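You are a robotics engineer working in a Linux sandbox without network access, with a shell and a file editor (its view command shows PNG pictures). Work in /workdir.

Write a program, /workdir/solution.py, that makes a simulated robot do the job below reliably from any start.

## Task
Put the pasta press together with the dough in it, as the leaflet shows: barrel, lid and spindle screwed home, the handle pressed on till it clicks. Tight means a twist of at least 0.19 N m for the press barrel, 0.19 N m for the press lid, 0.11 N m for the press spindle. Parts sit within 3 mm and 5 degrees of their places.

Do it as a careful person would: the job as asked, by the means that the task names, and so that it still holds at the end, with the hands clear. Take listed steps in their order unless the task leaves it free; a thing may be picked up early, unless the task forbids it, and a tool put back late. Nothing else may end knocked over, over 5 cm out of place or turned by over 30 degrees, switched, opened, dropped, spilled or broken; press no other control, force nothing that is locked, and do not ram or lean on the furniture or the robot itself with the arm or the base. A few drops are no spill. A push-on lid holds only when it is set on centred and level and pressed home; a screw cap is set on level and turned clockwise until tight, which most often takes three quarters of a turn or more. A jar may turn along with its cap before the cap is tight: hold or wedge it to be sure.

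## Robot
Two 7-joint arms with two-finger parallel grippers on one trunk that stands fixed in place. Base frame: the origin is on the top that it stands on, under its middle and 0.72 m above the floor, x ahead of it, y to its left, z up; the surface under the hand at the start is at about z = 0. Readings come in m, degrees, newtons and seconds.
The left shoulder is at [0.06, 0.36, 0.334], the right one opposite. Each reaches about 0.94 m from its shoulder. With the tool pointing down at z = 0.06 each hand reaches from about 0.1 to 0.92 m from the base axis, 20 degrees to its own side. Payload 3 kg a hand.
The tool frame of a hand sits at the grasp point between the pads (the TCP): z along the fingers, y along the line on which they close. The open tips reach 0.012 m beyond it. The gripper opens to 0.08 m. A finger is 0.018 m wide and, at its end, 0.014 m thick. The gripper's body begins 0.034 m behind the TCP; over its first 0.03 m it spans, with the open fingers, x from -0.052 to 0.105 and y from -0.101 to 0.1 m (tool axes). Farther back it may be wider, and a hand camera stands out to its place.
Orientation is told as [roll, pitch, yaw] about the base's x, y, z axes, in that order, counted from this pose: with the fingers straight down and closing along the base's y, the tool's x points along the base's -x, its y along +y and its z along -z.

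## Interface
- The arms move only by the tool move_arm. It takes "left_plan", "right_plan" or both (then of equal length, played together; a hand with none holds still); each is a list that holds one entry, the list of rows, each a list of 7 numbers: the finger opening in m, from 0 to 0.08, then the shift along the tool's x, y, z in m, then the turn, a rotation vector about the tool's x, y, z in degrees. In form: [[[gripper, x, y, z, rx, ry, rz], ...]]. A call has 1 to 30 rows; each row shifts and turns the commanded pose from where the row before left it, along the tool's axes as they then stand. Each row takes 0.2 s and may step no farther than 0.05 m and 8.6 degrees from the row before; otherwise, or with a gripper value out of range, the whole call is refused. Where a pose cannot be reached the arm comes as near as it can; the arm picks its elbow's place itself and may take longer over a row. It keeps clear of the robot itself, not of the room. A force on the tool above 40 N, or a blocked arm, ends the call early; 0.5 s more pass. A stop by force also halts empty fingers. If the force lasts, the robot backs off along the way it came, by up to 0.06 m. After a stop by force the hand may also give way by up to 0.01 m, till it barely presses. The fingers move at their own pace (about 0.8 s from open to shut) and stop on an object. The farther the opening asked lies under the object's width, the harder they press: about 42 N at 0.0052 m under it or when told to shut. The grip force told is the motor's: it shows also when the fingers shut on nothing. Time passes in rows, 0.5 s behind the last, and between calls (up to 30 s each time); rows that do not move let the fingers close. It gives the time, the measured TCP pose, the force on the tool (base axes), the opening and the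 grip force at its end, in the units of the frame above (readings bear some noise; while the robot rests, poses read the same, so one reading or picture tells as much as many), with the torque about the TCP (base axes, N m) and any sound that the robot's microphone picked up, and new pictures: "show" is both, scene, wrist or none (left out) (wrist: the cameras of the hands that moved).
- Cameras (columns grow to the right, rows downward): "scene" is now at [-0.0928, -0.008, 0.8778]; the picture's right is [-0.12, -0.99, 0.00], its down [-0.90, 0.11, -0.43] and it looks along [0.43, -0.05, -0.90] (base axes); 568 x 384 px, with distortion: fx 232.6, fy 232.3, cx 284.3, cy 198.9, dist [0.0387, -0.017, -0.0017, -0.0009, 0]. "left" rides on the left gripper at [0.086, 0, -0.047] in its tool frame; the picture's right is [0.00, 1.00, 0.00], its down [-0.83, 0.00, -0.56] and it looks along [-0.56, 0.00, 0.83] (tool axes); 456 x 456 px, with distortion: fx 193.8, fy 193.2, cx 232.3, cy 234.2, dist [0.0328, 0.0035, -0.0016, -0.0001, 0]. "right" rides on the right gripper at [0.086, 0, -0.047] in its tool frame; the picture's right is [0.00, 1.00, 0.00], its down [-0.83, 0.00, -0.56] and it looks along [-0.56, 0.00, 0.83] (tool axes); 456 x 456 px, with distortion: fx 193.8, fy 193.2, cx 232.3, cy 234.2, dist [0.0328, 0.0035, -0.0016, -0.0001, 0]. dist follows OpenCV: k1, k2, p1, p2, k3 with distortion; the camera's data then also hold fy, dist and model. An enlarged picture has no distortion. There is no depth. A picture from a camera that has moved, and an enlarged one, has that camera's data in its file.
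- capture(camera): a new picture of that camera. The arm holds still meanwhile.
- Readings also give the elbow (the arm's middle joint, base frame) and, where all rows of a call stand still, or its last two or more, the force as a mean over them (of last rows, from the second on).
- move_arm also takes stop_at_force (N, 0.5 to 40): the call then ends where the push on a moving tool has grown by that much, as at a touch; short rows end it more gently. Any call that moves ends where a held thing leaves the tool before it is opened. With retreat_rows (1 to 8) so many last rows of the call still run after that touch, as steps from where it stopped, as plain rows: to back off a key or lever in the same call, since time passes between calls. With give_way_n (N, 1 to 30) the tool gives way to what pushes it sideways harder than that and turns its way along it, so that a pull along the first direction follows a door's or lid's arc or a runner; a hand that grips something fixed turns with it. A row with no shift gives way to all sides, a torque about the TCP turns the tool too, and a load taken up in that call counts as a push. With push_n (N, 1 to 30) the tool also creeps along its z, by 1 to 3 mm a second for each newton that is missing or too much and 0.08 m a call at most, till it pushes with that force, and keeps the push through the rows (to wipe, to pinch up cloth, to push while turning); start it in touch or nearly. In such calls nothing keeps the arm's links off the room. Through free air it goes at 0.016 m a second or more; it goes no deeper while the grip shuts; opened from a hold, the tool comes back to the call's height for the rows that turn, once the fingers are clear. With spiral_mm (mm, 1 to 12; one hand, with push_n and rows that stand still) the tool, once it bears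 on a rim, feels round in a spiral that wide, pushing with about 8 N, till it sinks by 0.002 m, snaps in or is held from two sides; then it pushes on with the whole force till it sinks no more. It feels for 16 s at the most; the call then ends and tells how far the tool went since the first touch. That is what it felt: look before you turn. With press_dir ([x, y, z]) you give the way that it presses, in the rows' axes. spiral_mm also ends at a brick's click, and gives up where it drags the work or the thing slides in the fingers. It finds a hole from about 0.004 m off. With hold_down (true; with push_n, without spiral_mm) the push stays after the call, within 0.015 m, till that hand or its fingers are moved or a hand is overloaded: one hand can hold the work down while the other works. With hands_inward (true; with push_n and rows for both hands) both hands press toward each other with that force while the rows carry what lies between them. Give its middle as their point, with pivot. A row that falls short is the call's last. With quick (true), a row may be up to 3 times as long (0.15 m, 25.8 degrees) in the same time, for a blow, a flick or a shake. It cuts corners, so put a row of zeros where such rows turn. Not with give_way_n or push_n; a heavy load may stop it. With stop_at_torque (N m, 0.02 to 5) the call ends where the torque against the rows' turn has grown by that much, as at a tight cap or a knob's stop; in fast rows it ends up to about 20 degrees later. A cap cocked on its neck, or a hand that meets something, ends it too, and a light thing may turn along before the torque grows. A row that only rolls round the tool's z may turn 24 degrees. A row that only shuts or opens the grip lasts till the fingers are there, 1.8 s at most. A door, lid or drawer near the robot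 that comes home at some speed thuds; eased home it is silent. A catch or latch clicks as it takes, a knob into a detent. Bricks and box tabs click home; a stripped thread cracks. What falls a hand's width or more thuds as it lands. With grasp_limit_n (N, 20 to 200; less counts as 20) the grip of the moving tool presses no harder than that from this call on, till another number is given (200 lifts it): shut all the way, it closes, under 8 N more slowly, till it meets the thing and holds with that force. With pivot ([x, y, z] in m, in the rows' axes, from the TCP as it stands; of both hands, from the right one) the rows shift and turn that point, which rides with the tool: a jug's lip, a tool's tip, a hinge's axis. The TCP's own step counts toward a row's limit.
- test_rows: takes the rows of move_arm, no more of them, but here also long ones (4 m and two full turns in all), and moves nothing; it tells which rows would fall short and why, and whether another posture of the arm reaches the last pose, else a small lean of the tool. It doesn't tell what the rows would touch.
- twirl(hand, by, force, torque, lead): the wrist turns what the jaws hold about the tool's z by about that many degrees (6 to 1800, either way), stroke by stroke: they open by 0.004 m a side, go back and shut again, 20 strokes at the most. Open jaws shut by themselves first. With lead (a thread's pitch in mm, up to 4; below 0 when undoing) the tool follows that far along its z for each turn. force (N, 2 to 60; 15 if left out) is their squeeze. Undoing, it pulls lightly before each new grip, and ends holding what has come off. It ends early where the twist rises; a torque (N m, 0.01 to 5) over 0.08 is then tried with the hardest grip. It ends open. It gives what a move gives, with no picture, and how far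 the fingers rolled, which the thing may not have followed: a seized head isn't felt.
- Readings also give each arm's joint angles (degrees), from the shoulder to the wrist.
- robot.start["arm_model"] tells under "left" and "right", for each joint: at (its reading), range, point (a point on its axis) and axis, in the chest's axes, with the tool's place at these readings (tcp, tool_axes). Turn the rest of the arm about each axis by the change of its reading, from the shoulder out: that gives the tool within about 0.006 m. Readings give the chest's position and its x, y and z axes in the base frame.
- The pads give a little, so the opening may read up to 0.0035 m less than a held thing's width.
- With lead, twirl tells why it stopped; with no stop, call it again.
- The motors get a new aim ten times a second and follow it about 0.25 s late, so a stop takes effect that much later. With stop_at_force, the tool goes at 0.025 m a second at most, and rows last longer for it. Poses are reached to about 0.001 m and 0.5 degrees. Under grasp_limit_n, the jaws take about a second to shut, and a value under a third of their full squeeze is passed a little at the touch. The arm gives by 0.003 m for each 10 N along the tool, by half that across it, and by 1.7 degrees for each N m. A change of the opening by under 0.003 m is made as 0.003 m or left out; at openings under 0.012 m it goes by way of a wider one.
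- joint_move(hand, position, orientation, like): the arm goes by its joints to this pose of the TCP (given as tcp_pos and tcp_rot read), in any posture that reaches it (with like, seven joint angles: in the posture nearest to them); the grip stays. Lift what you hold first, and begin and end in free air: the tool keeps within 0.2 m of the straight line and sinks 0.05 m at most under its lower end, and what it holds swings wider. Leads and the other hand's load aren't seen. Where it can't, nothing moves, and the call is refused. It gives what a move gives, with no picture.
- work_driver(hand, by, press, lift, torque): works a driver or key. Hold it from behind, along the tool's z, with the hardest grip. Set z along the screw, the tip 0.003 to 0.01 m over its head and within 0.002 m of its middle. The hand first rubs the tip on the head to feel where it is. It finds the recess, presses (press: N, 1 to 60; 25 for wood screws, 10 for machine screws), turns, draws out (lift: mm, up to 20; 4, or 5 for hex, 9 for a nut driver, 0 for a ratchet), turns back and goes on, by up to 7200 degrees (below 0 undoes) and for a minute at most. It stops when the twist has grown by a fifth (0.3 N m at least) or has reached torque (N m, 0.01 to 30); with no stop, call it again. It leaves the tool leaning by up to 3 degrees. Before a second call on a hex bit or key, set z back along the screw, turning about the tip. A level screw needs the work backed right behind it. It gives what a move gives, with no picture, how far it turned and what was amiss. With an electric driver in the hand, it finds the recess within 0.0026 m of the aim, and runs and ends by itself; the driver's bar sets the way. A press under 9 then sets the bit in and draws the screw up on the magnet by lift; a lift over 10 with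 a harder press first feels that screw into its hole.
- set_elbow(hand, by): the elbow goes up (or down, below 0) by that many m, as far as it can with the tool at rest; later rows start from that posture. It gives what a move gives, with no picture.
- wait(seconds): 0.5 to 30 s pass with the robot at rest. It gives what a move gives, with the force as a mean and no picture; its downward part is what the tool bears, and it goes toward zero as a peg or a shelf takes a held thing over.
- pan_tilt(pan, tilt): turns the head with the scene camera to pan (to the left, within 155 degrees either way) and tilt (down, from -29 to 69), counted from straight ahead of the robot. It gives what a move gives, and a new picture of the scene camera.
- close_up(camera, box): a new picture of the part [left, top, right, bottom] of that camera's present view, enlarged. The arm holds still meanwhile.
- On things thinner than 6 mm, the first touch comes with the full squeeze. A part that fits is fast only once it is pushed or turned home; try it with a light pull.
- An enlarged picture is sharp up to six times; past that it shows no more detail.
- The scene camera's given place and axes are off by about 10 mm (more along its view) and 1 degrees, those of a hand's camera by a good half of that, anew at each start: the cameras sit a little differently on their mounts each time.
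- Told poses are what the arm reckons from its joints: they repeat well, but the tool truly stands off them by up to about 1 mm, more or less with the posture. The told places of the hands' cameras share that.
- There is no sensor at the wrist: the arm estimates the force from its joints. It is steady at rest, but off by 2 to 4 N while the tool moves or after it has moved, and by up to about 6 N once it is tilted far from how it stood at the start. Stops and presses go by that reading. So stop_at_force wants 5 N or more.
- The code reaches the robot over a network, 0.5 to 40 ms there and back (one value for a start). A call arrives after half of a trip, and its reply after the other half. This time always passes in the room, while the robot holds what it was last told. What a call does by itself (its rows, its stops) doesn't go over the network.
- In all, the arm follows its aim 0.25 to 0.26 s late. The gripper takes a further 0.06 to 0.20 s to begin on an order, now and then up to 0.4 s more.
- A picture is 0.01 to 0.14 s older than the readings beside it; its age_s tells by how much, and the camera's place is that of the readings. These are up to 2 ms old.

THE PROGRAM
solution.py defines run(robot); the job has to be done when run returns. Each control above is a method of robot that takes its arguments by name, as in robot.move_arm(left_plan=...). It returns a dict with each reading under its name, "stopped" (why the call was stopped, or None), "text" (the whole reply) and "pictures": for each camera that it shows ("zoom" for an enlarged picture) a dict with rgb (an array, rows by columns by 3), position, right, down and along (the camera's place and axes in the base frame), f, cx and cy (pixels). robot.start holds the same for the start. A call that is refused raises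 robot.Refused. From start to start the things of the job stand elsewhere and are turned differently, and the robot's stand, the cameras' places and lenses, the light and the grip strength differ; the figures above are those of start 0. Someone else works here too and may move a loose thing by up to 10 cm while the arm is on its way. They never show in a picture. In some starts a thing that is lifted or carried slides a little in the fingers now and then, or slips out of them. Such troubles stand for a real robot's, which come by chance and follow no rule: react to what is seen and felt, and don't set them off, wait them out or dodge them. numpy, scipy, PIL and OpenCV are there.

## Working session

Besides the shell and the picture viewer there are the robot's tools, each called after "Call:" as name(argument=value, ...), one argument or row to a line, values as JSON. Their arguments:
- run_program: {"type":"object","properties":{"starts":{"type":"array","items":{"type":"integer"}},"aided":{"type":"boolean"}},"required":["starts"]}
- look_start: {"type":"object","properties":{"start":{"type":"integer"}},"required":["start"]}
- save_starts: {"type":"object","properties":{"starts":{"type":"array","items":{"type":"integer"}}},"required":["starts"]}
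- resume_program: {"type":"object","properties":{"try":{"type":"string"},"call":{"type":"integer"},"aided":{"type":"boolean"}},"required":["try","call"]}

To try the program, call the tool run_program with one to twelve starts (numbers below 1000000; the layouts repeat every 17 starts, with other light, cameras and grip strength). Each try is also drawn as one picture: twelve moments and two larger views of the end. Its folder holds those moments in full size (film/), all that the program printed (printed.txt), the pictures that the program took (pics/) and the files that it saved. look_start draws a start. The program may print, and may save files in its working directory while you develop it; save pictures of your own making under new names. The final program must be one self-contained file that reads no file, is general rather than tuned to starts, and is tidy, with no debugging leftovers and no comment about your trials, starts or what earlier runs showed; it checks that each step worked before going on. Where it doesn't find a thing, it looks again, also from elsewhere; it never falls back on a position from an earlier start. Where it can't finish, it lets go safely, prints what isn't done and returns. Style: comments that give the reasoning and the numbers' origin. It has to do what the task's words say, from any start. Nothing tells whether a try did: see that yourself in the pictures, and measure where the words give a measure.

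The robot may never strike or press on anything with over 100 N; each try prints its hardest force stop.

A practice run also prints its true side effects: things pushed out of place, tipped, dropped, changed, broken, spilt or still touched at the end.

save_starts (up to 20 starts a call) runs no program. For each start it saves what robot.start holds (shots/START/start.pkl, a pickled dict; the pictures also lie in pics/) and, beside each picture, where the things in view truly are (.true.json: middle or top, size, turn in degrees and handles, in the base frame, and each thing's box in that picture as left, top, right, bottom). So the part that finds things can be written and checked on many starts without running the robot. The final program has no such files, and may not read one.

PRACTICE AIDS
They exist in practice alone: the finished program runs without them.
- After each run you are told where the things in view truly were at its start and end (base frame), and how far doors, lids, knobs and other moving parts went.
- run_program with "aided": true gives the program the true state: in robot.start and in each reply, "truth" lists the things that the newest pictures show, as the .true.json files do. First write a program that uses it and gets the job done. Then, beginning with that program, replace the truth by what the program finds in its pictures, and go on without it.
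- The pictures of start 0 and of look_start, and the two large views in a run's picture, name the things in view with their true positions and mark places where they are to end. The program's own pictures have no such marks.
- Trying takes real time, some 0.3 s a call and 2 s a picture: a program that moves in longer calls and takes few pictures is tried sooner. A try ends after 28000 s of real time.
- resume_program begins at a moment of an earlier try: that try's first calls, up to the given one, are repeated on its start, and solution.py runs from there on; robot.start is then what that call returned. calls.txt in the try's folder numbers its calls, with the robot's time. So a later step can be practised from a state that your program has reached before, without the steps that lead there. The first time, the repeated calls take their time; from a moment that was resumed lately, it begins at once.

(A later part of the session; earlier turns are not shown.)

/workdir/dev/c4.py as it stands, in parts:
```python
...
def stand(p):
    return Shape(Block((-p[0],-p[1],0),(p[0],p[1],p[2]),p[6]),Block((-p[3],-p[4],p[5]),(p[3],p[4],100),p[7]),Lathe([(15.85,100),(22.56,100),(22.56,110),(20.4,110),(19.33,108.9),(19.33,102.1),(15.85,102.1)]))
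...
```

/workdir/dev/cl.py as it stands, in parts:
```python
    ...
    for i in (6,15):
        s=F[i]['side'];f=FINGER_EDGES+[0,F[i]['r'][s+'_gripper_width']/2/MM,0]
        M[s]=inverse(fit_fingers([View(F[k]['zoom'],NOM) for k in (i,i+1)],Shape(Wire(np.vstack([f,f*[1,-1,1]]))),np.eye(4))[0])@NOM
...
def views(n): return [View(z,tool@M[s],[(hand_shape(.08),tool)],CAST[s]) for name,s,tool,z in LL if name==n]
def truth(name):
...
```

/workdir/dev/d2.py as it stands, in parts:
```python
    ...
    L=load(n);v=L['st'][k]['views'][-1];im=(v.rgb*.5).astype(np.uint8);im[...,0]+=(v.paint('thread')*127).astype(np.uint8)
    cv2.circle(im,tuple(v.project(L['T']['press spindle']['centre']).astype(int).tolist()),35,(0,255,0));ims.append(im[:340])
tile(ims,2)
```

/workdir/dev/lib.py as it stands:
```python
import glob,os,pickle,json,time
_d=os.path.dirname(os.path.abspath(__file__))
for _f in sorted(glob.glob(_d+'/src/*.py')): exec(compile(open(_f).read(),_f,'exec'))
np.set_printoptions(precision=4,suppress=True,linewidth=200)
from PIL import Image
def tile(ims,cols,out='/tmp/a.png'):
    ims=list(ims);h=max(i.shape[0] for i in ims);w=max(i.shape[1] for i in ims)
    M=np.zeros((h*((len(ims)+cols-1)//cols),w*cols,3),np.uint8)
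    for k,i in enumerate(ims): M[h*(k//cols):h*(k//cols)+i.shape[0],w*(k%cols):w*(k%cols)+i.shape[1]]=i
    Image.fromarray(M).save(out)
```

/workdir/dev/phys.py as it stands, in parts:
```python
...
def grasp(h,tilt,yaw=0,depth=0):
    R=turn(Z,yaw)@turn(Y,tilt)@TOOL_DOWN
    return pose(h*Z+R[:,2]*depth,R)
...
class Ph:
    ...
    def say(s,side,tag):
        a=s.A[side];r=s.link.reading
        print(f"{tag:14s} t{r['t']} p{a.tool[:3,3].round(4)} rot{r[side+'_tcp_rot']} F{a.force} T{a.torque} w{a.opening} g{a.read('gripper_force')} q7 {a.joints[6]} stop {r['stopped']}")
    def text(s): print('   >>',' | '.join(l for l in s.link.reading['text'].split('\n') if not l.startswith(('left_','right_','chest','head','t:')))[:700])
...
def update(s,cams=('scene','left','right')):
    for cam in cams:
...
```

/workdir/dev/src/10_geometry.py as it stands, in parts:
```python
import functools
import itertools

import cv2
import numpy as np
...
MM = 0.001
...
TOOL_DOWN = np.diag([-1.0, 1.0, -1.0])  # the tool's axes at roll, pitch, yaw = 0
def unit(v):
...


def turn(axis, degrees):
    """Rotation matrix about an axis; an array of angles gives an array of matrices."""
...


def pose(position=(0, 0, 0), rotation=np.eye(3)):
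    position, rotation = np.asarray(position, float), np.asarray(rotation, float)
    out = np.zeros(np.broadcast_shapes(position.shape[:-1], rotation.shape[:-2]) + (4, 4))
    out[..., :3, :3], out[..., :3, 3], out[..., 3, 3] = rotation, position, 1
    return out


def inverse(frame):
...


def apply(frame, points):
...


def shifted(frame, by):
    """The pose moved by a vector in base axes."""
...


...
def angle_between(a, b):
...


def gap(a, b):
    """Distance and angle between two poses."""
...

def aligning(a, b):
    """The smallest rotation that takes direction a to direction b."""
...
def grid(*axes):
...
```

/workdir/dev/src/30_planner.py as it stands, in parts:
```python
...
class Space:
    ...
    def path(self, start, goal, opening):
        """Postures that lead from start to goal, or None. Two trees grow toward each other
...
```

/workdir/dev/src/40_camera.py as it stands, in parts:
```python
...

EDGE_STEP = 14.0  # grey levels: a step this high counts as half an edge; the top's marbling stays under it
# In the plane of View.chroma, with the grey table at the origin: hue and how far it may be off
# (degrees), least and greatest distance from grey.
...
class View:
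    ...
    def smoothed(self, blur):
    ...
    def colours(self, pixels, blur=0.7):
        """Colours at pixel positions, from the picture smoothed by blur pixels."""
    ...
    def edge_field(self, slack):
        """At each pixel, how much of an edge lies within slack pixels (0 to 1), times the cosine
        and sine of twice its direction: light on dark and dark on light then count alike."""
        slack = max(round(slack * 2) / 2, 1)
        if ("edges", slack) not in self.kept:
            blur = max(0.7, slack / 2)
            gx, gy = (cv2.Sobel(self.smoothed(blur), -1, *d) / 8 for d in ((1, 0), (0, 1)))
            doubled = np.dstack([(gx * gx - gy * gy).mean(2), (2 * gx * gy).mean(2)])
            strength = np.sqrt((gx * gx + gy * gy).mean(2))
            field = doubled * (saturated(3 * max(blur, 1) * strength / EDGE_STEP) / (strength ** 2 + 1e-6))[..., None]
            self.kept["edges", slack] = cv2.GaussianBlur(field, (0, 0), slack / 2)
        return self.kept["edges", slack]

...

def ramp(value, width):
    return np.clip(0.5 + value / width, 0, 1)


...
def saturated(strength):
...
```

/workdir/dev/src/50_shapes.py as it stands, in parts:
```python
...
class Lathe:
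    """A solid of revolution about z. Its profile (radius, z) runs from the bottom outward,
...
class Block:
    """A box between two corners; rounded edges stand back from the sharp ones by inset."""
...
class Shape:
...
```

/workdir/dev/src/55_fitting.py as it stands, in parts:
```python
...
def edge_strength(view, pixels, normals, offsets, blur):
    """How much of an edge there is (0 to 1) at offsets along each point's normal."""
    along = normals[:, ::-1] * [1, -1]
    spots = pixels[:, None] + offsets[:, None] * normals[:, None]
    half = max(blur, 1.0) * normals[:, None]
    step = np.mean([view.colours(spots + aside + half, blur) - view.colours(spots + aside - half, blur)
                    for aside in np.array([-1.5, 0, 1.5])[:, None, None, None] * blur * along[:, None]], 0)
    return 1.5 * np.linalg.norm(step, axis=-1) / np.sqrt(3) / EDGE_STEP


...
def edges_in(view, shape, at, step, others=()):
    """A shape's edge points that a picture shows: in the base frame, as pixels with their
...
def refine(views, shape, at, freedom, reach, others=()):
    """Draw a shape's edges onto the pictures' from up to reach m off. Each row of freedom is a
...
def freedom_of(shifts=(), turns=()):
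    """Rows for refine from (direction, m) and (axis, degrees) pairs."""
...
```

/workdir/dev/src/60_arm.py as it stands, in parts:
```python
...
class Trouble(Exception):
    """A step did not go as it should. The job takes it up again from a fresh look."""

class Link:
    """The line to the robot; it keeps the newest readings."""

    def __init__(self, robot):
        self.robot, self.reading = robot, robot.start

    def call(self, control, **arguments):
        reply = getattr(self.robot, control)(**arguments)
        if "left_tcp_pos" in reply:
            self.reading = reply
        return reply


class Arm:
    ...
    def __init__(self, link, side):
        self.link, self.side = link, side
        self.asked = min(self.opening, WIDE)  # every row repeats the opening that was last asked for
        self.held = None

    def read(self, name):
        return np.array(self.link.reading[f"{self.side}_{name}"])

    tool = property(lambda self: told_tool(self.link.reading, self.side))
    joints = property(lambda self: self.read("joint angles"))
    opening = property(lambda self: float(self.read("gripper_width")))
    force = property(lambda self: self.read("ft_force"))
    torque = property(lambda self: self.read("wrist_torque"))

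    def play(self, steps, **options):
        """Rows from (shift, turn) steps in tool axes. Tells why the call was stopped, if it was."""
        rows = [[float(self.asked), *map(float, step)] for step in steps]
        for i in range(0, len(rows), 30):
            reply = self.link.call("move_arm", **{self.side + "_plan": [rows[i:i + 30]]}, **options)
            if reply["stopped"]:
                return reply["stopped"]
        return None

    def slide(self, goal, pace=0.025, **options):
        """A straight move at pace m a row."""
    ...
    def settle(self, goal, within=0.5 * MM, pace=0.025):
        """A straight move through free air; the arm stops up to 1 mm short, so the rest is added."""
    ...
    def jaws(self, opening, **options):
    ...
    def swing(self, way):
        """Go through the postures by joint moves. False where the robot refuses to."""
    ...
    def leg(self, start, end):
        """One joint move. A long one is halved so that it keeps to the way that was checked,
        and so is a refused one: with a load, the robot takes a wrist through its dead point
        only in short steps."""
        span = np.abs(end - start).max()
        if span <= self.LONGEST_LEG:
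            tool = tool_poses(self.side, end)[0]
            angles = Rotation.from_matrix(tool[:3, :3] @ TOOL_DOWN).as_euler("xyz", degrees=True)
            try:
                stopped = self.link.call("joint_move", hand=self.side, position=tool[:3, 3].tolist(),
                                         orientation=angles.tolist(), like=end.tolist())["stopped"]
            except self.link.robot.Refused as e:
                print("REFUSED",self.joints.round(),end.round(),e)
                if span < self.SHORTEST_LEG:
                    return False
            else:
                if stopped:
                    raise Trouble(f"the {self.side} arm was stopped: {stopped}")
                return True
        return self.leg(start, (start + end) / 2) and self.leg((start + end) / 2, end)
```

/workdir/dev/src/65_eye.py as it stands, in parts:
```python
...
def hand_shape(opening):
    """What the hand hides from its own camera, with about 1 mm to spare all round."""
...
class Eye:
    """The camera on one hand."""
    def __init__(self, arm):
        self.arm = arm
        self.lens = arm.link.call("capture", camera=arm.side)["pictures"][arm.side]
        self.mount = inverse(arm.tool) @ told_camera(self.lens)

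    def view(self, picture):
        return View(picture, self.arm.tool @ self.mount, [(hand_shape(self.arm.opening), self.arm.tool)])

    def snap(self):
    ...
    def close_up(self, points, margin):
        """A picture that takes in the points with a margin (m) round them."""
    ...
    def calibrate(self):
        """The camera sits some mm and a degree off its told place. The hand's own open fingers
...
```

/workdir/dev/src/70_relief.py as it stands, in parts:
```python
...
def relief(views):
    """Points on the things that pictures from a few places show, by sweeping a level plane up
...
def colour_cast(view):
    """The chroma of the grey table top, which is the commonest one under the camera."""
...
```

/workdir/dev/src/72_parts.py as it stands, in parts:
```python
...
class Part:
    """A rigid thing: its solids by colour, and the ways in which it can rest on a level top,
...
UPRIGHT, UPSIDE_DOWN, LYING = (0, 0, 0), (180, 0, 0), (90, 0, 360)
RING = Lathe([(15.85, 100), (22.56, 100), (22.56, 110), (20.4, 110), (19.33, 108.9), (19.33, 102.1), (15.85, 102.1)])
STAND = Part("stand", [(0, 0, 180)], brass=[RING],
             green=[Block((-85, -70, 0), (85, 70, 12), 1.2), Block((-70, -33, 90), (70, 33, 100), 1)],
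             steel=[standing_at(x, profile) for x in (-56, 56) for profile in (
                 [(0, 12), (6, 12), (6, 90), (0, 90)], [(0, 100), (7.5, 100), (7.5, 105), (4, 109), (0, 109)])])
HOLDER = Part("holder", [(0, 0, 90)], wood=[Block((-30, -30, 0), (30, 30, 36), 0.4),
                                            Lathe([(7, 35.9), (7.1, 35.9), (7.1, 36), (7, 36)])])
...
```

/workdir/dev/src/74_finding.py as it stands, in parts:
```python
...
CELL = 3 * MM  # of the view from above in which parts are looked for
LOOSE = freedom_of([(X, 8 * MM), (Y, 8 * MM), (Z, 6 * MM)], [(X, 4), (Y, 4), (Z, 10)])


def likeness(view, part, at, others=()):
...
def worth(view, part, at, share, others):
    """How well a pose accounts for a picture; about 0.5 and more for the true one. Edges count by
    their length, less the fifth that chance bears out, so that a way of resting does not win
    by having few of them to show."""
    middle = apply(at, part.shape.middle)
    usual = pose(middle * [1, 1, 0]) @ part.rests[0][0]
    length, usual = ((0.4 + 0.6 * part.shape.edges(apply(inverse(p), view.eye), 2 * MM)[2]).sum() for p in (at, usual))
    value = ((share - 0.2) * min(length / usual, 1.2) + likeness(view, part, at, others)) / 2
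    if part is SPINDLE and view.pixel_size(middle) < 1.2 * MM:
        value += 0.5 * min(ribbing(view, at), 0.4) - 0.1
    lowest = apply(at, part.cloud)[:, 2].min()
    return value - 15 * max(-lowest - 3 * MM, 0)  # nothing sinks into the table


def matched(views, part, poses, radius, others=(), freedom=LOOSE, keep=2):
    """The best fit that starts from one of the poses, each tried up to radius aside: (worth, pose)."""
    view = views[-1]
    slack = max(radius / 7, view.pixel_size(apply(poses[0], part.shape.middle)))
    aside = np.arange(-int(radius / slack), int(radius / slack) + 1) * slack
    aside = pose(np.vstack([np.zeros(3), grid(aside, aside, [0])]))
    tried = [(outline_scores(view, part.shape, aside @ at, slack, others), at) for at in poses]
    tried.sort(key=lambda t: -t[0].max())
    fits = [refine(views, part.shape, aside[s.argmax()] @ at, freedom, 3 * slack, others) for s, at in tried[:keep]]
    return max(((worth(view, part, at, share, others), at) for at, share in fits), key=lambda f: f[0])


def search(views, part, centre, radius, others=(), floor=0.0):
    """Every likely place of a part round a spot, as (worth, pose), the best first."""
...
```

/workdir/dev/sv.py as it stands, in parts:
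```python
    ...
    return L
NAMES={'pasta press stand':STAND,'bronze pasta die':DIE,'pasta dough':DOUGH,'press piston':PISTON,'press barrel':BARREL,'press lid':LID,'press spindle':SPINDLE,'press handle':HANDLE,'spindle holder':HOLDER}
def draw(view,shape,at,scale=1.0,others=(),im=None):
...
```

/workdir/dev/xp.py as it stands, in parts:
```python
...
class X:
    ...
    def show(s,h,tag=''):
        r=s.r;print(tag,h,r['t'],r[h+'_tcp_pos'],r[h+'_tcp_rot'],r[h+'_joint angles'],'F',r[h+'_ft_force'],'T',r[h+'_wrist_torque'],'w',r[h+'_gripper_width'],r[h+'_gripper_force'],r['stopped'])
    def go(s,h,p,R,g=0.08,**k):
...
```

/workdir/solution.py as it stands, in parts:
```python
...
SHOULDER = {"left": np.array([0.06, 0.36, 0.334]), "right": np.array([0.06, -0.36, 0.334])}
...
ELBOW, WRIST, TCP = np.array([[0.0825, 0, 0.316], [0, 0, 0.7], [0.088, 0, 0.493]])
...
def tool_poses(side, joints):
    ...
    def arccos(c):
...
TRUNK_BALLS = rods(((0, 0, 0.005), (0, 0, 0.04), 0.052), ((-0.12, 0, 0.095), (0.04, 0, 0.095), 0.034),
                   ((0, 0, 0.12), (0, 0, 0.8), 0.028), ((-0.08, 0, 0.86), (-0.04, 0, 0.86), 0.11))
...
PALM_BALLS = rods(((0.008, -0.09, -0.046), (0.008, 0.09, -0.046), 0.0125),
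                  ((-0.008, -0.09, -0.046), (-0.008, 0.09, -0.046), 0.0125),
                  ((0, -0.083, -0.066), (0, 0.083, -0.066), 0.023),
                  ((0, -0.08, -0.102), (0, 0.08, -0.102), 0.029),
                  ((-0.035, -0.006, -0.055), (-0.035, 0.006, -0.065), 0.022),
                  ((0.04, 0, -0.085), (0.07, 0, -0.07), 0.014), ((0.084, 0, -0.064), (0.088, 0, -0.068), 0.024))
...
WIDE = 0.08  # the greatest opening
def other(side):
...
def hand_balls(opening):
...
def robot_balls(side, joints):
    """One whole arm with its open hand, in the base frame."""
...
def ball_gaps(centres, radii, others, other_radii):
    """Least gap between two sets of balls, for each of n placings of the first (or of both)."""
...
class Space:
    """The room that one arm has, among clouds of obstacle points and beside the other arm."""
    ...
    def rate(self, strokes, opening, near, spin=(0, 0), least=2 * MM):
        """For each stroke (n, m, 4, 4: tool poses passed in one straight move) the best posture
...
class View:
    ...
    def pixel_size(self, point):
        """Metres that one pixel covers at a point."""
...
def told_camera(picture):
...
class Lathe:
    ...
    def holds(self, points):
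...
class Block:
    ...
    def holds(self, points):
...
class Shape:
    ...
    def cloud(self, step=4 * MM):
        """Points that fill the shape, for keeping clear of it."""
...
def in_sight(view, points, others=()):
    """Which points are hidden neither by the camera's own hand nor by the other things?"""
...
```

View /tmp/a.png

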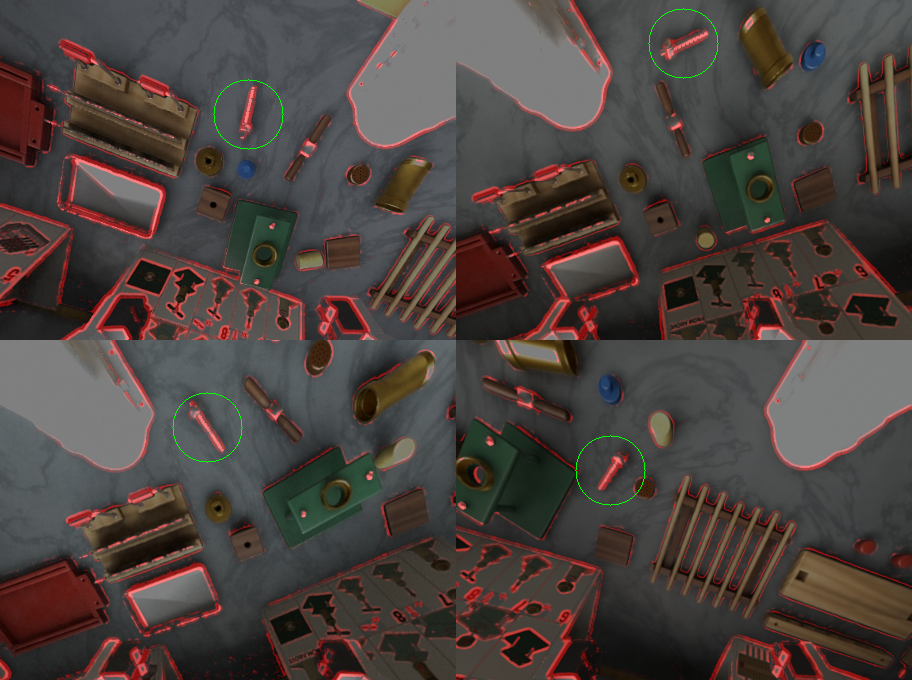

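```bash
cd /workdir/dev; sed -i 's/vs\[2\]/vs[1]/' cl.py; ./py cl.py
```

```text
die      2 0.68 [0.2 0.1 0.1] low 0.0 tilt 0.3 depth -0.4 0.2 lat 0.2 0.3 ang 0.4 0.4 w 0.72 0.73
dough    8 0.41 [0.6 0.8 0.3] low 0.1 tilt 0.5 depth 0.3 0.5 lat 0.6 1.0 ang 0.6 1.5 w 0.64 0.73
piston   9 0.43 [ 1.3  0.2 -0.8] low -1.0 tilt 0.6 depth -0.5 0.8 lat 0.5 1.2 ang 0.6 0.9 w 0.62 0.69
barrel   3 0.56 [-0.3 -0.3 -0.3] low 0.2 tilt 92.6 depth 0.8 0.5 lat 0.3 0.5 ang 0.4 0.7 w 0.69 0.7
lid      4 0.52 [ 0.7 -0.6  0.2] low -0.2 tilt 1.0 depth 1.2 1.8 lat 0.4 0.7 ang 1.5 2.0 w 0.46 0.6
spindle  7 0.22 [-1.5  0.5 -2.2] low -2.6 tilt 82.6 depth 3.2 1.8 lat 1.0 3.5 ang 1.7 2.6 w 0.33 0.4
handle   5 0.46 [-0.7  0.9 -0.7] low -0.1 tilt 1.0 depth 2.4 1.2 lat 0.5 1.1 ang 2.1 2.8 w 0.61 0.64
holder   6 0.37 [-0.3  0.2 -1.5] low -1.3 tilt 0.3 depth 2.0 1.1 lat 0.4 0.6 ang 1.1 2.3 w 0.57 0.6
```

View /tmp/a.png

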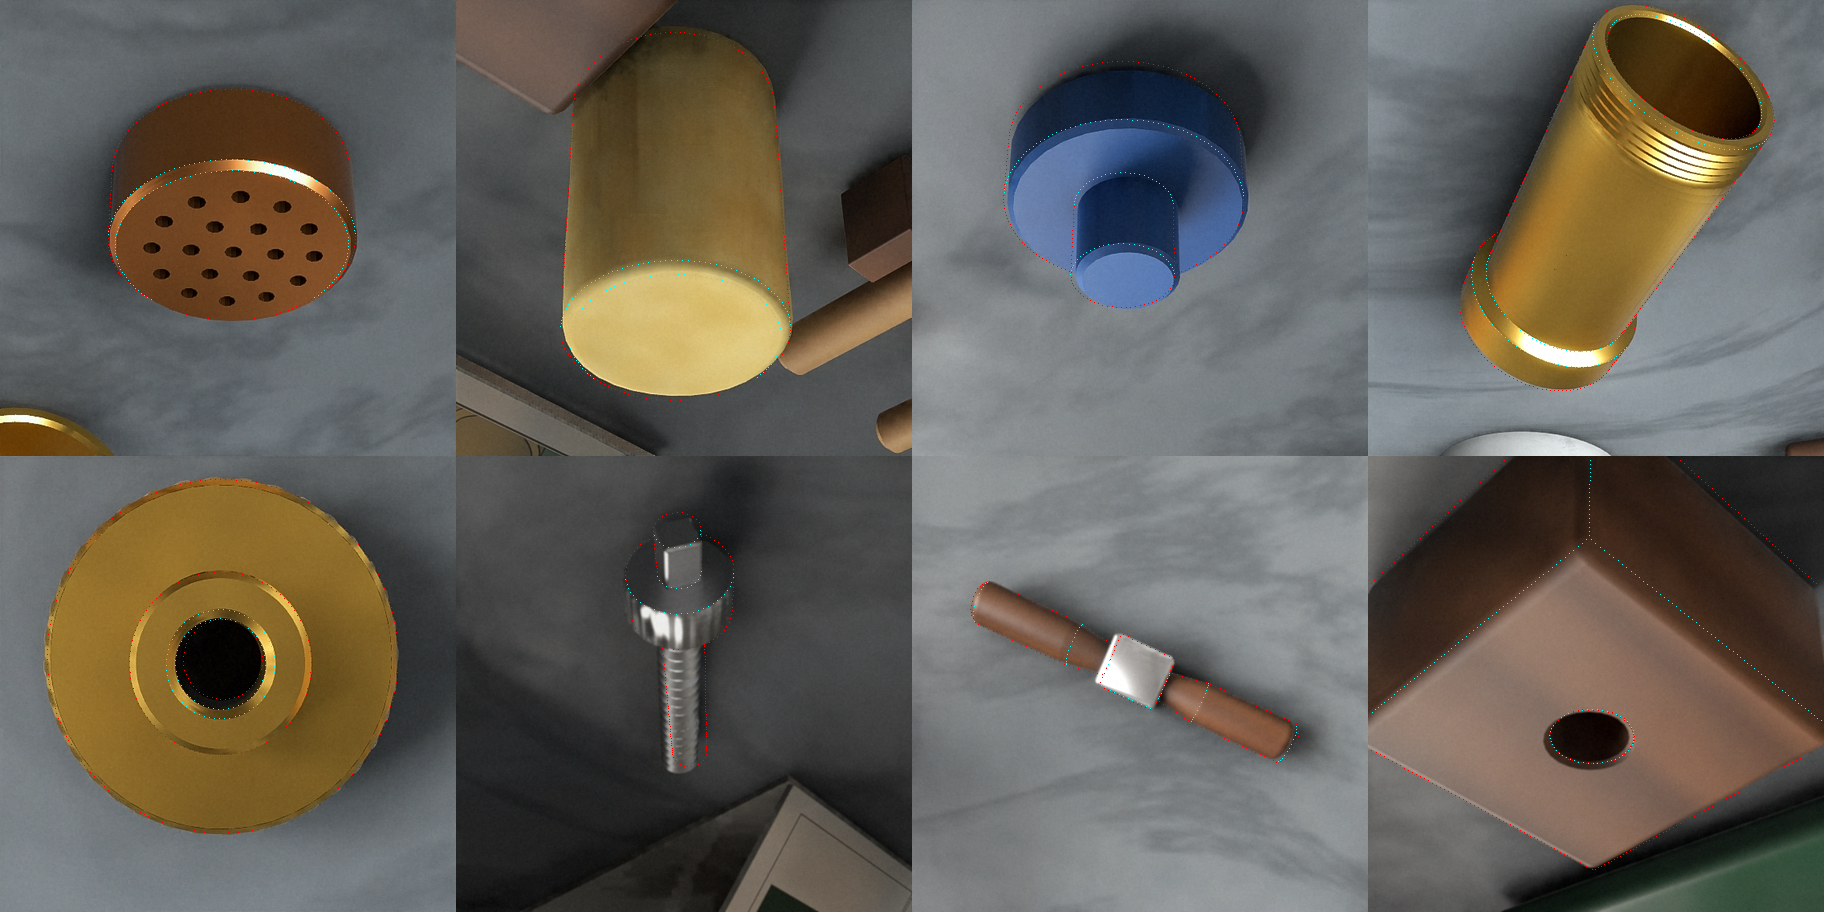

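```bash
cd /workdir/dev; python3 - <<'E'
p='src/55_fitting.py';s=open(p).read()
s=s.replace("    return 1.5 * np.linalg.norm(step, axis=-1) / np.sqrt(3) / EDGE_STEP","    return 1.5 * np.linalg.norm(step, axis=-1) / np.sqrt(3) / edge_step(view.colours(spots, blur))")
open(p,'w').write(s)
p='src/40_camera.py';s=open(p).read()
s=s.replace("""EDGE_STEP = 14.0  # grey levels: a step this high counts as half an edge; the top's marbling stays under it
""","").replace("strength / EDGE_STEP) / (strength ** 2 + 1e-6))[..., None]","strength / edge_step(self.smoothed(blur)))\n                               / (strength ** 2 + 1e-6))[..., None]")
s=s.replace('''def ramp(''','''def edge_step(colours):
    """A step of so many grey levels counts as half an edge; the top's marbling stays under it."""
    return 4.5 + 0.07 * colours.mean(-1)


def ramp(''')
open(p,'w').write(s)
E
cat > tune.py <<'E'
from cl import *
import sys
Fs={
'press piston':(lambda r,h,c,k,d,H:[Lathe([(0,0),(r-c,0),(r,c),(r,h-c),(r-c,h),(k,h),(k,H-d),(k-d,H),(0,H)])],[19,12.1,1,7.9,1,26]),
'press lid':(lambda r,h,c,k,d,H,b,e:[Lathe([(23.5,0),(r-c,0),(r,c),(r,h-c),(r-c,h),(k,h),(k,H-d),(k-d,H),(b+e,H),(b,H-e),(b,12),(23.5,12)])],[27.5,18,1,12.9,1,34,6.43,1.3]),
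'press barrel':(lambda r,h,h2,k,b,H,c:[Lathe([(23.3,0),(r-c,0),(r,c),(r,h),(k,h2),(k,83),(k-.6,H),(b,H),(b,11),(23.3,11)])],[27,13.5,16.2,23.4,20,95,.5]),
'press spindle':(lambda r,h,h2,k,c,q,H:[Lathe([(0,0),(r-1,0),(r,1),(r,h),(k-c,h),(k,h+c),(k,h2-c),(k-c,h2),(q,h2),(q,H),(0,H)])],[5.7,69.2,81.7,12.85,.8,5.3,94]),
'press handle':(lambda a,b,i,r0,r,x1,e,c,H,z:[Block((-a,-b,0),(a,b,H),i)]+[Lathe([(0,a),(r0,a),(r,x1),(r,e-c),(r-c,e),(0,e)],pose(z*MM*Z,turn(Y,s))) for s in (-90,90)],[12,11,.3,6,8.7,28,70,1.8,19,9.5]),
'spindle holder':(lambda a,i,H,r:[Block((-a,-a,0),(a,a,H),i),Lathe([(r,H-.1),(r+.1,H-.1),(r+.1,H),(r,H)])],[30,.4,36,7])}
for name in sys.argv[1:]:
    name=[k for k in Fs if k.endswith(name)][0];f,p=Fs[name];p=np.array(p,float);vs=views(name);part=NAMES[name];at=truth(name)
    fr=freedom_of([(X,.002),(Y,.002)],[(Z,2)])
    if part in (SPINDLE,BARREL): at=shifted(at,-apply(at,part.cloud)[:,2].min()*Z)
    else: at[2,3]=0
    at=refine(vs,Shape(*f(*p)),at,fr,.004)[0];A=[at]*len(vs)
    def sc(p):
        sh=Shape(*f(*p));s=0
        for v,a in zip(vs,A):
            P,u,n,w=edges_in(v,sh,a,.001);s+=saturated(edge_strength(v,u,n,np.array([-.6,0,.6]),1.0)).mean(1)@w/w.sum()
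        return s/len(vs)
    for rnd in range(4):
        A=[refine([v],Shape(*f(*p)),a,fr,.002)[0] for v,a in zip(vs,A)]
        for k in range(len(p)):
            c=p[k]+np.arange(-3,4)*(.4 if rnd<2 else .15);c=c[c>.05];p[k]=c[np.argmax([sc(np.r_[p[:k],x,p[k+1:]]) for x in c])]
        print(name,p.round(2),round(sc(p),3),flush=True)
E
(./py tune.py piston lid barrel > /tmp/o1 & ./py tune.py spindle handle holder > /tmp/o2; wait); cat /tmp/o1 /tmp/o2
```

```text
press piston [19.  12.1  1.   7.9  1.  26. ] 0.733
press piston [19.  12.1  1.   7.9  1.  26. ] 0.733
press piston [19.15 12.1   1.    7.9   0.85 26.  ] 0.751
press piston [19.15 12.1   1.    7.9   0.85 26.  ] 0.763
press lid [27.9  18.    1.   12.9   1.   34.4   6.43  1.3 ] 0.679
press lid [27.9  18.    1.   12.9   1.   34.4   6.43  1.3 ] 0.744
press lid [27.75 18.15  1.   13.05  1.15 34.25  6.58  1.3 ] 0.765
press lid [27.75 18.15  1.   13.05  1.   34.25  6.58  1.3 ] 0.777
press barrel [27.  13.5 16.2 23.4 20.8 95.   0.9] 0.798
press barrel [27.  13.5 16.2 23.4 20.8 95.   0.9] 0.802
press barrel [27.   13.5  16.2  23.4  20.65 95.    0.75] 0.804
press barrel [27.   13.5  16.2  23.4  20.65 95.    0.75] 0.804
press spindle [ 4.9  69.2  81.7  12.85  0.4   4.9  93.2 ] 0.57
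press spindle [ 4.5  69.2  81.7  12.85  0.4   4.9  92.8 ] 0.605
press spindle [ 4.5  69.35 81.55 12.85  0.25  4.75 92.65] 0.615
press spindle [ 4.35 69.5  81.55 12.85  0.25  4.9  92.65] 0.62
press handle [12.  10.6  0.3  5.2  8.7 29.2 68.8  1.8 18.6  9.5] 0.666
press handle [12.4 11.   0.3  5.6  8.7 30.4 68.4  1.8 18.6  9.5] 0.697
press handle [12.85 10.85  0.3   5.9   8.7  30.1  68.55  1.95 18.75  9.5 ] 0.737
press handle [12.85 10.85  0.3   5.9   8.7  30.1  68.7   1.8  18.75  9.5 ] 0.75
spindle holder [29.6  0.4 36.   6.6] 0.455
spindle holder [29.6  0.4 36.   6.6] 0.642
spindle holder [29.45  0.4  36.    6.45] 0.659
spindle holder [29.45  0.4  36.    6.45] 0.66
```

```bash
cd /workdir/dev; python3 - <<'E'
p='src/72_parts.py';s=open(p).read()
a=s.index('HOLDER = ');
s=s[:a]+'''HOLDER = Part("holder", [(0, 0, 90)], wood=[Block((-29.6, -29.6, 0), (29.6, 29.6, 36), 0.4),
                                            Lathe([(6.5, 35.9), (6.6, 35.9), (6.6, 36), (6.5, 36)])])
DIE = Part("die", [UPRIGHT, (90, 0, 180)],
           bronze=[Lathe([(0, 0), (17.85, 0), (18.95, 1.1), (18.95, 14.9), (17.85, 16), (0, 16)])])
BARREL = Part("barrel", [(92.6, 0, 360), UPRIGHT, UPSIDE_DOWN],
              brass=[Lathe([(23.3, 0), (26.2, 0), (27, 0.8), (27, 13.5), (23.4, 16.2), (23.4, 83), (22.8, 95),
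                            (20.5, 95), (20.5, 11), (23.3, 11)])])
DOUGH = Part("dough", [UPRIGHT, (90, 0, 180)],
             dough=[Lathe([(0, 0), (16, 0), (17.4, 1.4), (17.4, 48.6), (16, 50), (0, 50)])])
PISTON = Part("piston", [UPRIGHT, LYING, UPSIDE_DOWN, (128, 0, 360)],
              blue=[Lathe([(0, 0), (18.1, 0), (19.1, 1), (19.1, 11.1), (18.1, 12.1), (7.9, 12.1), (7.9, 25.1),
                           (7, 26), (0, 26)])])
LID = Part("lid", [UPRIGHT, UPSIDE_DOWN, LYING, (132, 0, 360)],
           brass=[Lathe([(23.5, 0), (26.7, 0), (27.7, 1), (27.7, 17.1), (26.7, 18.1), (13, 18.1), (13, 33.2),
                         (12, 34.2), (7.8, 34.2), (6.5, 32.9), (6.5, 12), (23.5, 12)])])
# The square on the spindle's head may stand at any angle; here it is taken as round.
SPINDLE = Part("spindle", [(84, 0, 360)],
               thread=[Lathe([(0, 0), (4.5, 0), (5.5, 1), (5.5, 69.4), (12.85, 69.4), (12.85, 81.6), (5, 81.6),
                              (5, 93.3), (0, 93.3)])])
HANDLE = Part("handle", [(0, roll, 180) for roll in (0, 90, 180, 270)],
              steel=[Block((-12.9, -10.9, 0), (12.9, 10.9, 18.8), 0.3)],
              wood=[Lathe([(0, 12.9), (5.9, 12.9), (8.7, 30), (8.7, 67), (6.9, 68.8), (0, 68.8)],
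                          pose(0.0095 * Z, turn(Y, end))) for end in (-90, 90)])
'''
open(p,'w').write(s)
E
./py cl.py; cat > z1.py <<'E'
from sv import *
d=glob.glob('../runs/023_*')[0];print([os.path.basename(f) for f in glob.glob(d+'/z*.png')])
tile([np.array(Image.open(f'{d}/z{n}.png').convert('RGB')) for n in ('sp_over','sp_lid','sp_home','h_over','h_near','h_end')],3)
E
./py z1.py
```

```text
die      2 0.81 [0.2 0.  0.1] low 0.0 tilt 0.2 depth -0.3 0.2 lat 0.2 0.2 ang 0.3 0.3 w 0.77 0.78
dough    8 0.46 [0.6 0.8 0.4] low 0.2 tilt 0.5 depth 0.1 0.5 lat 0.6 0.9 ang 0.7 1.9 w 0.67 0.75
piston   9 0.52 [ 1.3  0.3 -0. ] low -0.2 tilt 0.5 depth -0.1 0.3 lat 0.5 1.1 ang 0.6 0.9 w 0.72 0.79
barrel   3 0.61 [-0.3 -0.4 -0.4] low 0.3 tilt 93.0 depth -0.3 0.5 lat 0.4 0.5 ang 0.5 0.7 w 0.72 0.74
lid      4 0.63 [ 0.9 -0.7  1. ] low 0.9 tilt 0.1 depth 0.7 0.3 lat 0.3 0.6 ang 0.2 0.4 w 0.57 0.69
spindle  7 0.4 [ 0.2 -0.  -1.2] low -0.8 tilt 84.5 depth 1.1 1.7 lat 0.3 0.5 ang 1.4 2.4 w 0.4 0.48
handle   5 0.65 [-0.   0.5 -0.8] low -0.1 tilt 0.9 depth 0.4 0.6 lat 0.3 0.4 ang 1.1 3.0 w 0.69 0.74
holder   6 0.55 [-0.1  0.1 -1.3] low -1.0 tilt 0.1 depth -0.2 1.3 lat 0.1 0.3 ang 0.5 0.7 w 0.66 0.72
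['zsp_home2.png', 'zh_on.png', 'zsp_lid.png', 'zh_near.png', 'zh_over.png', 'zh_end.png', 'zsp_over.png', 'zsp_touch.png', 'zsp_home.png', 'zsp_near.png', 'zsp_in.png']
```

View /tmp/a.png

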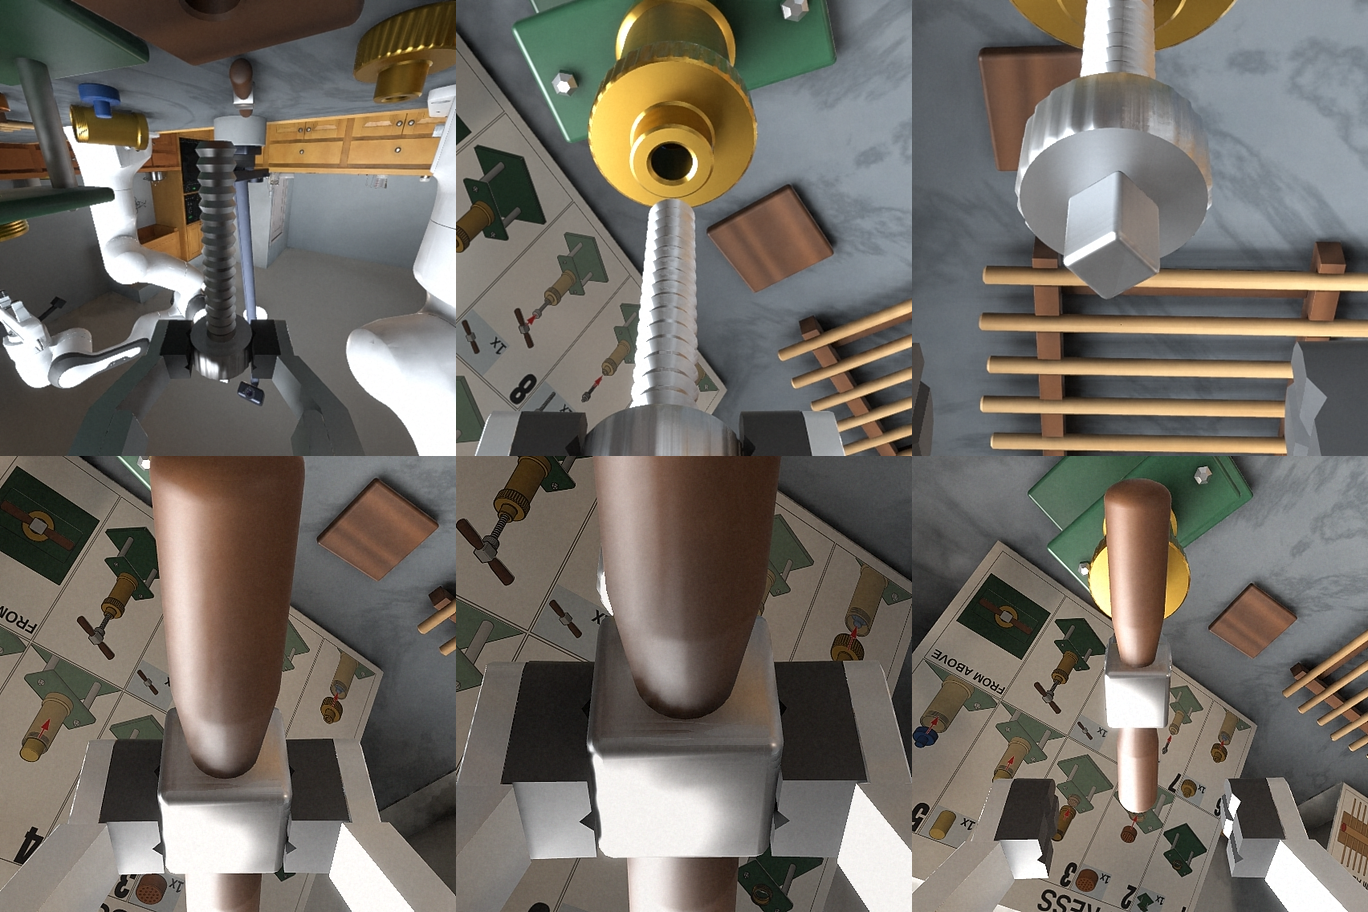

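```bash
cd /workdir/dev; python3 - <<'E'
p='src/74_finding.py';s=open(p).read()
s=s.replace("usual = pose(middle * [1, 1, 0]) @ part.rests[0][0]","usual = pose(middle, part.rests[0][0][:3, :3]) @ pose(-part.shape.middle)")
s=s.replace('''def matched(views, part, poses, radius, others=(), freedom=LOOSE, keep=2):
    """The best fit that starts from one of the poses, each tried up to radius aside: (worth, pose)."""''','''def matched(views, part, poses, radius, others=(), freedom=LOOSE, keep=2):
    """The best fit that starts from one of the poses, as (worth, pose). Each is tried up to
    radius aside, along the first two rows of freedom."""''')
s=s.replace("aside = pose(np.vstack([np.zeros(3), grid(aside, aside, [0])]))","aside = pose(np.vstack([np.zeros(2), grid(aside, aside)]) @ unit(freedom[:2, :3]))")
s=s.replace("[(X, 4), (Y, 4), (Z, 10)])\n","[(X, 4), (Y, 4), (Z, 10)])\nON_TABLE = freedom_of([(X, 4 * MM), (Y, 4 * MM), (Z, 0.4 * MM)], [(X, 0.5), (Y, 0.5), (Z, 5)])\n")
s+='''

def grounded(views, part, fit, others=()):
    """One picture tells a thing's distance poorly. Where it all but rests on the table, it is
    fitted again as doing so, unless the picture speaks against that."""
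    value, at = fit
    middle, eye = apply(at, part.shape.middle), views[-1].eye
    rest = max((rest for rest, _ in part.rests), key=lambda rest: rest[2, :3] @ at[2, :3] if part is HANDLE
               else -abs(np.arccos(rest[2, 2]) - np.arccos(np.clip(at[2, 2], -1, 1))))
    # The part's own direction that points up at rest; a round part may have rolled.
    up = rest[2, :3] if part is HANDLE else np.r_[np.hypot(*rest[2, :2]) * unit(at[2, :2]), rest[2, 2]]
    height = apply(rest, part.shape.middle)[2]
    if angle_between(up, at[2, :3]) > 6 or abs(middle[2] - height) > 0.03 * np.linalg.norm(eye - middle):
        return fit
    spot = middle + (eye - middle) * (height - middle[2]) / (eye - middle)[2]
    level = pose(spot, aligning(at[:3, :3] @ up, Z) @ at[:3, :3]) @ pose(-part.shape.middle)
    again = matched(views, part, [level], 2 * MM, others, ON_TABLE)
    return again if again[0] > value - 0.06 else fit
'''
open(p,'w').write(s)
p='src/60_arm.py';s=open(p).read()
s=s.replace('''except self.link.robot.Refused as e:
                print("REFUSED",self.joints.round(),end.round(),e)
''','''except self.link.robot.Refused:
''')
s=s.replace('''        self.held = None

''','''        self.held = None

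    def heard(self):
        return " ".join(line for line in self.link.reading["text"].splitlines() if "heard" in line)

''',1)
open(p,'w').write(s)
p='src/65_eye.py';s=open(p).read()
s=s.replace("        self.mount = inverse(arm.tool) @ told_camera(self.lens)\n","        self.mount = inverse(arm.tool) @ told_camera(self.lens)\n        self.cast = None\n")
s=s.replace("[(hand_shape(self.arm.opening), self.arm.tool)])","[(hand_shape(self.arm.opening), self.arm.tool)], self.cast)")
open(p,'w').write(s)
E
cat > src/76_holds.py <<'E'
# ------------------------------------------------- ways to hold each part

class Hold(NamedTuple):
    grasp: np.ndarray  # the tool's pose in the part's frame
    width: float
    cost: float = 0.0  # set against the merit of the postures that it allows


def across(width, *rows):
    """Holds across a round part, from rows of (height on its axis, tilt from its top, how far the
    TCP stays short of the axis, cost), in mm and degrees. A tilted hold comes in two: with the
    camera toward the part's foot, where it sees best what that meets, and away from it."""
    return [Hold(pose(height * MM * Z, turn(Y, sign * tilt) @ TOOL_DOWN) @ pose(-short * MM * Z), width * MM,
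                 cost + 0.4 * (sign > 0))
            for height, tilt, short, cost in rows for sign in ((-1, 1) if tilt % 180 else (-1,))]


def along_handle(width, x, tilts, cost):
    """Holds across the handle at x mm from its middle, from all four sides."""
    return [Hold(pose((x * MM, 0, 0.0095), turn(X, roll) @ turn(Y, tilt) @ TOOL_DOWN) @ pose(-0.0045 * Z),
                 (width[roll % 180 // 90]) * MM, cost + abs(tilt) / 100)
            for roll in (0, 90, 180, 270) for tilt in tilts]


# The pads span -5 to 12 mm along the tool and the palm begins at -34: the heights keep the tips
# off the table and the part off the palm.
HOLDS = {
    DIE: across(37.9, (17.5, 0, 0, 0), (12, 25, 4, 0.2), (11, 45, 6, 0.4)),
    BARREL: across(46.8, (82, 0, 0, 0), (79, 35, 2, 0.1), (78, 45, 2, 0.05), (75, 55, 3, 0), (71, 65, 4, 0.1),
                   (62, 78, 4, 0.3), (45, 90, 3, 0.6)) + across(54, (10, 180, 0, 0.3), (7, 135, 3, 0.5)),
    DOUGH: across(34.8, (46, 0, 0, 0), (42, 25, 3, 0.1), (38, 45, 3, 0.1), (37, 60, 3, 0.3)),
    PISTON: across(15.8, (26, 0, 0, 0)) + across(38.2, (14.5, 0, 0, 0.3), (10, 25, 6, 0.4), (9, 45, 8, 0.4),
                                                 (3, 135, 8, 0.5), (0, 180, 0, 0.3)),
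    LID: across(55.4, (16, 0, 0, 0), (12, 25, 4, 0.3), (11, 45, 6, 0.5), (7, 135, 6, 0.5), (5, 180, 0, 0.3))
    + across(26, (32, 0, 0, 0.4)),
    SPINDLE: across(25.7, (78, 0, 0, 0), (75.5, 40, 5, 0.1), (75.5, 52, 4.5, 0), (75.5, 65, 4, 0.05), (75.5, 78, 4, 0.1))
    + across(12, (35, 90, 5.5, 0.5), (25, 125, 8, 0.6)),
    HANDLE: along_handle((21.8, 18.8), 0, (0, -20, 20), 0) + along_handle((17.4, 17.4), 55, (0, 35), 0.5)
    + along_handle((17.4, 17.4), -55, (0, -35), 0.5),
}
CLEARANCE = 0.016  # the jaws open this much wider than what they take or let go
# The dough gives 1 mm for each newton and keeps a dent from about 7 N on.
DOUGH_SQUEEZE = 3.6 * MM


def alike(part, at, step=15):
    """The poses that are the same as this one, as far as holding the part goes. For a round
    part these have y level, so that the jaws close level."""
    if part is HANDLE:
        return [at, at @ pose(rotation=turn(Z, 180))]
    ends = [at]
    if part in (DIE, DOUGH):  # both ends are alike
        ends.append(at @ pose(2 * part.shape.middle, turn(X, 180)))
    found = []
    for end in ends:
        axis = end[:3, 2]
        if axis[2] < -0.9 and len(ends) > 1:
            continue
        sides = turn(Z, np.arange(0, 360, step)) @ Y if abs(axis[2]) > 0.9 else np.cross([Z, -Z], axis)
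        for x in unit(np.cross(sides, axis)):
            found.append(pose(end[:3, 3], np.array([x, np.cross(axis, x), axis]).T))
    return found


def lowest_finger(tool, opening):
    balls = hand_balls(opening)[len(PALM_BALLS):]
    return (apply(tool, balls[:, :3])[..., 2] - balls[:, 3]).min(-1)


def backed(tool, by):
    return tool @ pose(-by * Z)


class Seat(NamedTuple):
    """Where a part is put, upright, on the axis of its base (the stand, the holder or a spot
    on the table). Heights are those of the part's foot."""
    mouth: float  # where it begins to enter
    rest: float  # where it rests when let go
    home: float  # where it ends, screwed or pressed
    guide: Optional[Part] = None  # what it is aimed by
    inside: float = 0.0  # how deep it has to be in a bore that the fingers cannot enter
    lead: float = 0.0  # mm a turn
    twist: float = 0.0  # N m that count as tight


# In the leaflet's order.
SEATS = {
    DIE: Seat(0.110, 0.1021, 0.1021, SOCKET, inside=0.002),
    BARREL: Seat(0.118, 0.106, 0.100, SOCKET, lead=2, twist=0.19),
    DOUGH: Seat(0.195, 0.118, 0.118, BARREL, inside=0.015),
    PISTON: Seat(0.195, 0.168, 0.168, BARREL, inside=0.008),
    LID: Seat(0.195, 0.189, 0.183, BARREL, lead=2, twist=0.19),
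    SPINDLE: Seat(0.217, 0.212, 0.194, LID, lead=4, twist=0.11),
    HANDLE: Seat(0.2875, 0.277, 0.276, SQUARE),
}
IN_HOLDER = Seat(0.036, 0.005, 0.005, HOLDER, inside=0.02)
ON_SPOT = Seat(0.0, 0.0, 0.0)


def release_height(seat, hold):
    """How low the part's foot is brought before it is let go, or None where the hold does not allow it."""
    if not seat.inside:
        return seat.rest
    depth = min(lowest_finger(hold.grasp, hold.width) - 1.5 * MM, seat.mouth - seat.rest, 0.032)
    return seat.mouth - depth if depth >= seat.inside else None


def serves(part, hold):
    """Can the part go into the press in this hold? The spindle has to be turned and the handle
    pressed without letting go, so these are held from straight above."""
    tilt, aside = angle_between(hold.grasp[:3, 2], -Z), np.hypot(*hold.grasp[:2, 3])
    if part is SPINDLE:
        return tilt < 3 and aside < 2 * MM
    if part is HANDLE:
        return tilt < 25 and aside < 8 * MM
    return tilt < 85 and release_height(SEATS[part], hold) is not None
E
python3 - <<'E'
p='/workdir/dev/src/10_geometry.py';s=open(p).read()
s=s.replace("import itertools\n","import itertools\nfrom typing import NamedTuple, Optional\n");open(p,'w').write(s)
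p='/workdir/dev/src/72_parts.py';s=open(p).read()
s=s.replace('HOLDER = Part','SOCKET = Part("brass ring", [UPRIGHT], brass=[RING])\nHOLDER = Part')
s=s.replace('HANDLE = Part','''SQUARE = Part("square", [(0, 0, 90)],
              steel=[Lathe([(0, 69.4), (12.85, 69.4), (12.85, 81.6), (0, 81.6)]), Block((-4.5, -4.5, 81), (4.5, 4.5, 93.5), 0.15)])
HANDLE = Part''')
open(p,'w').write(s)
E
cat > src/80_scene.py <<'E'
# ------------------------------------------------------ what is known of the table

class Scene:
    """Where the things were last seen, and the relief of everything else."""

    MAP_CELL, MAP_CORNER, MAP_SIZE = 5 * MM, np.array([-0.2, -1.1]), (220, 440)

    def __init__(self):
        self.loose = {}  # the stand, the holder and the parts that are not in the press: their poses
        self.fitted = {}  # the parts in the press: the heights of their feet
        self.reliefs = {}  # by vantage
        self.cells = self.MAP_CORNER + (grid(*map(np.arange, self.MAP_SIZE)) + 0.5) * self.MAP_CELL
        self.seen = np.zeros(len(self.cells), bool)
        self.rough = np.zeros((0, 3))

    def on_axis(self, height):
        return shifted(self.loose[STAND], height * Z)

    def things(self, *but):
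        press = {part: self.on_axis(height) for part, height in self.fitted.items() if STAND in self.loose}
        return [(part, at) for part, at in {**self.loose, **press}.items() if part not in but]

    def shapes(self, *but):
        return [(part.shape, at) for part, at in self.things(*but)]

    def points(self, *but):
        return np.vstack([self.rough] + [apply(at, part.cloud) for part, at in self.things(*but)])

    def crowded(self, part, at, things):
        """Would the part reach well into one of the things?"""
        body = apply(at, part.cloud[::7])
        return any(thing.shape.holds(apply(inverse(place), body)).mean() > 0.12
                   or np.linalg.norm(apply(place, thing.shape.middle) - apply(at, part.shape.middle)) < 0.01
                   for thing, place in things)

    def add_relief(self, vantage, views, robot):
        """Keep what stands out over the table's noise (7 mm), but not the robot (balls) and the
        known things: those have exact shapes, and some will move."""
        points = relief(views)
        points = points[(points[:, 2] > 7 * MM) & (np.abs(points[:, 1] - vantage[1]) < 0.34)]
        points = points[ball_gaps(points[:, None], np.zeros(1), robot[:, :3], robot[:, 3]) > 0.03]
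        self.reliefs[vantage] = points
        self.seen |= in_sight(views[-1], np.c_[self.cells, np.zeros(len(self.cells))])
        known = cKDTree(np.vstack([[[0, 0, -1]]] + [apply(at, part.cloud) for part, at in self.things()]))
        heights = np.zeros(self.MAP_SIZE)
        for key, points in self.reliefs.items():
            self.reliefs[key] = points = points[known.query(points, distance_upper_bound=0.02)[0] > 0.012]
            cells = ((points[:, :2] - self.MAP_CORNER) / self.MAP_CELL).astype(int)
            inside = ((cells >= 0) & (cells < self.MAP_SIZE)).all(1)
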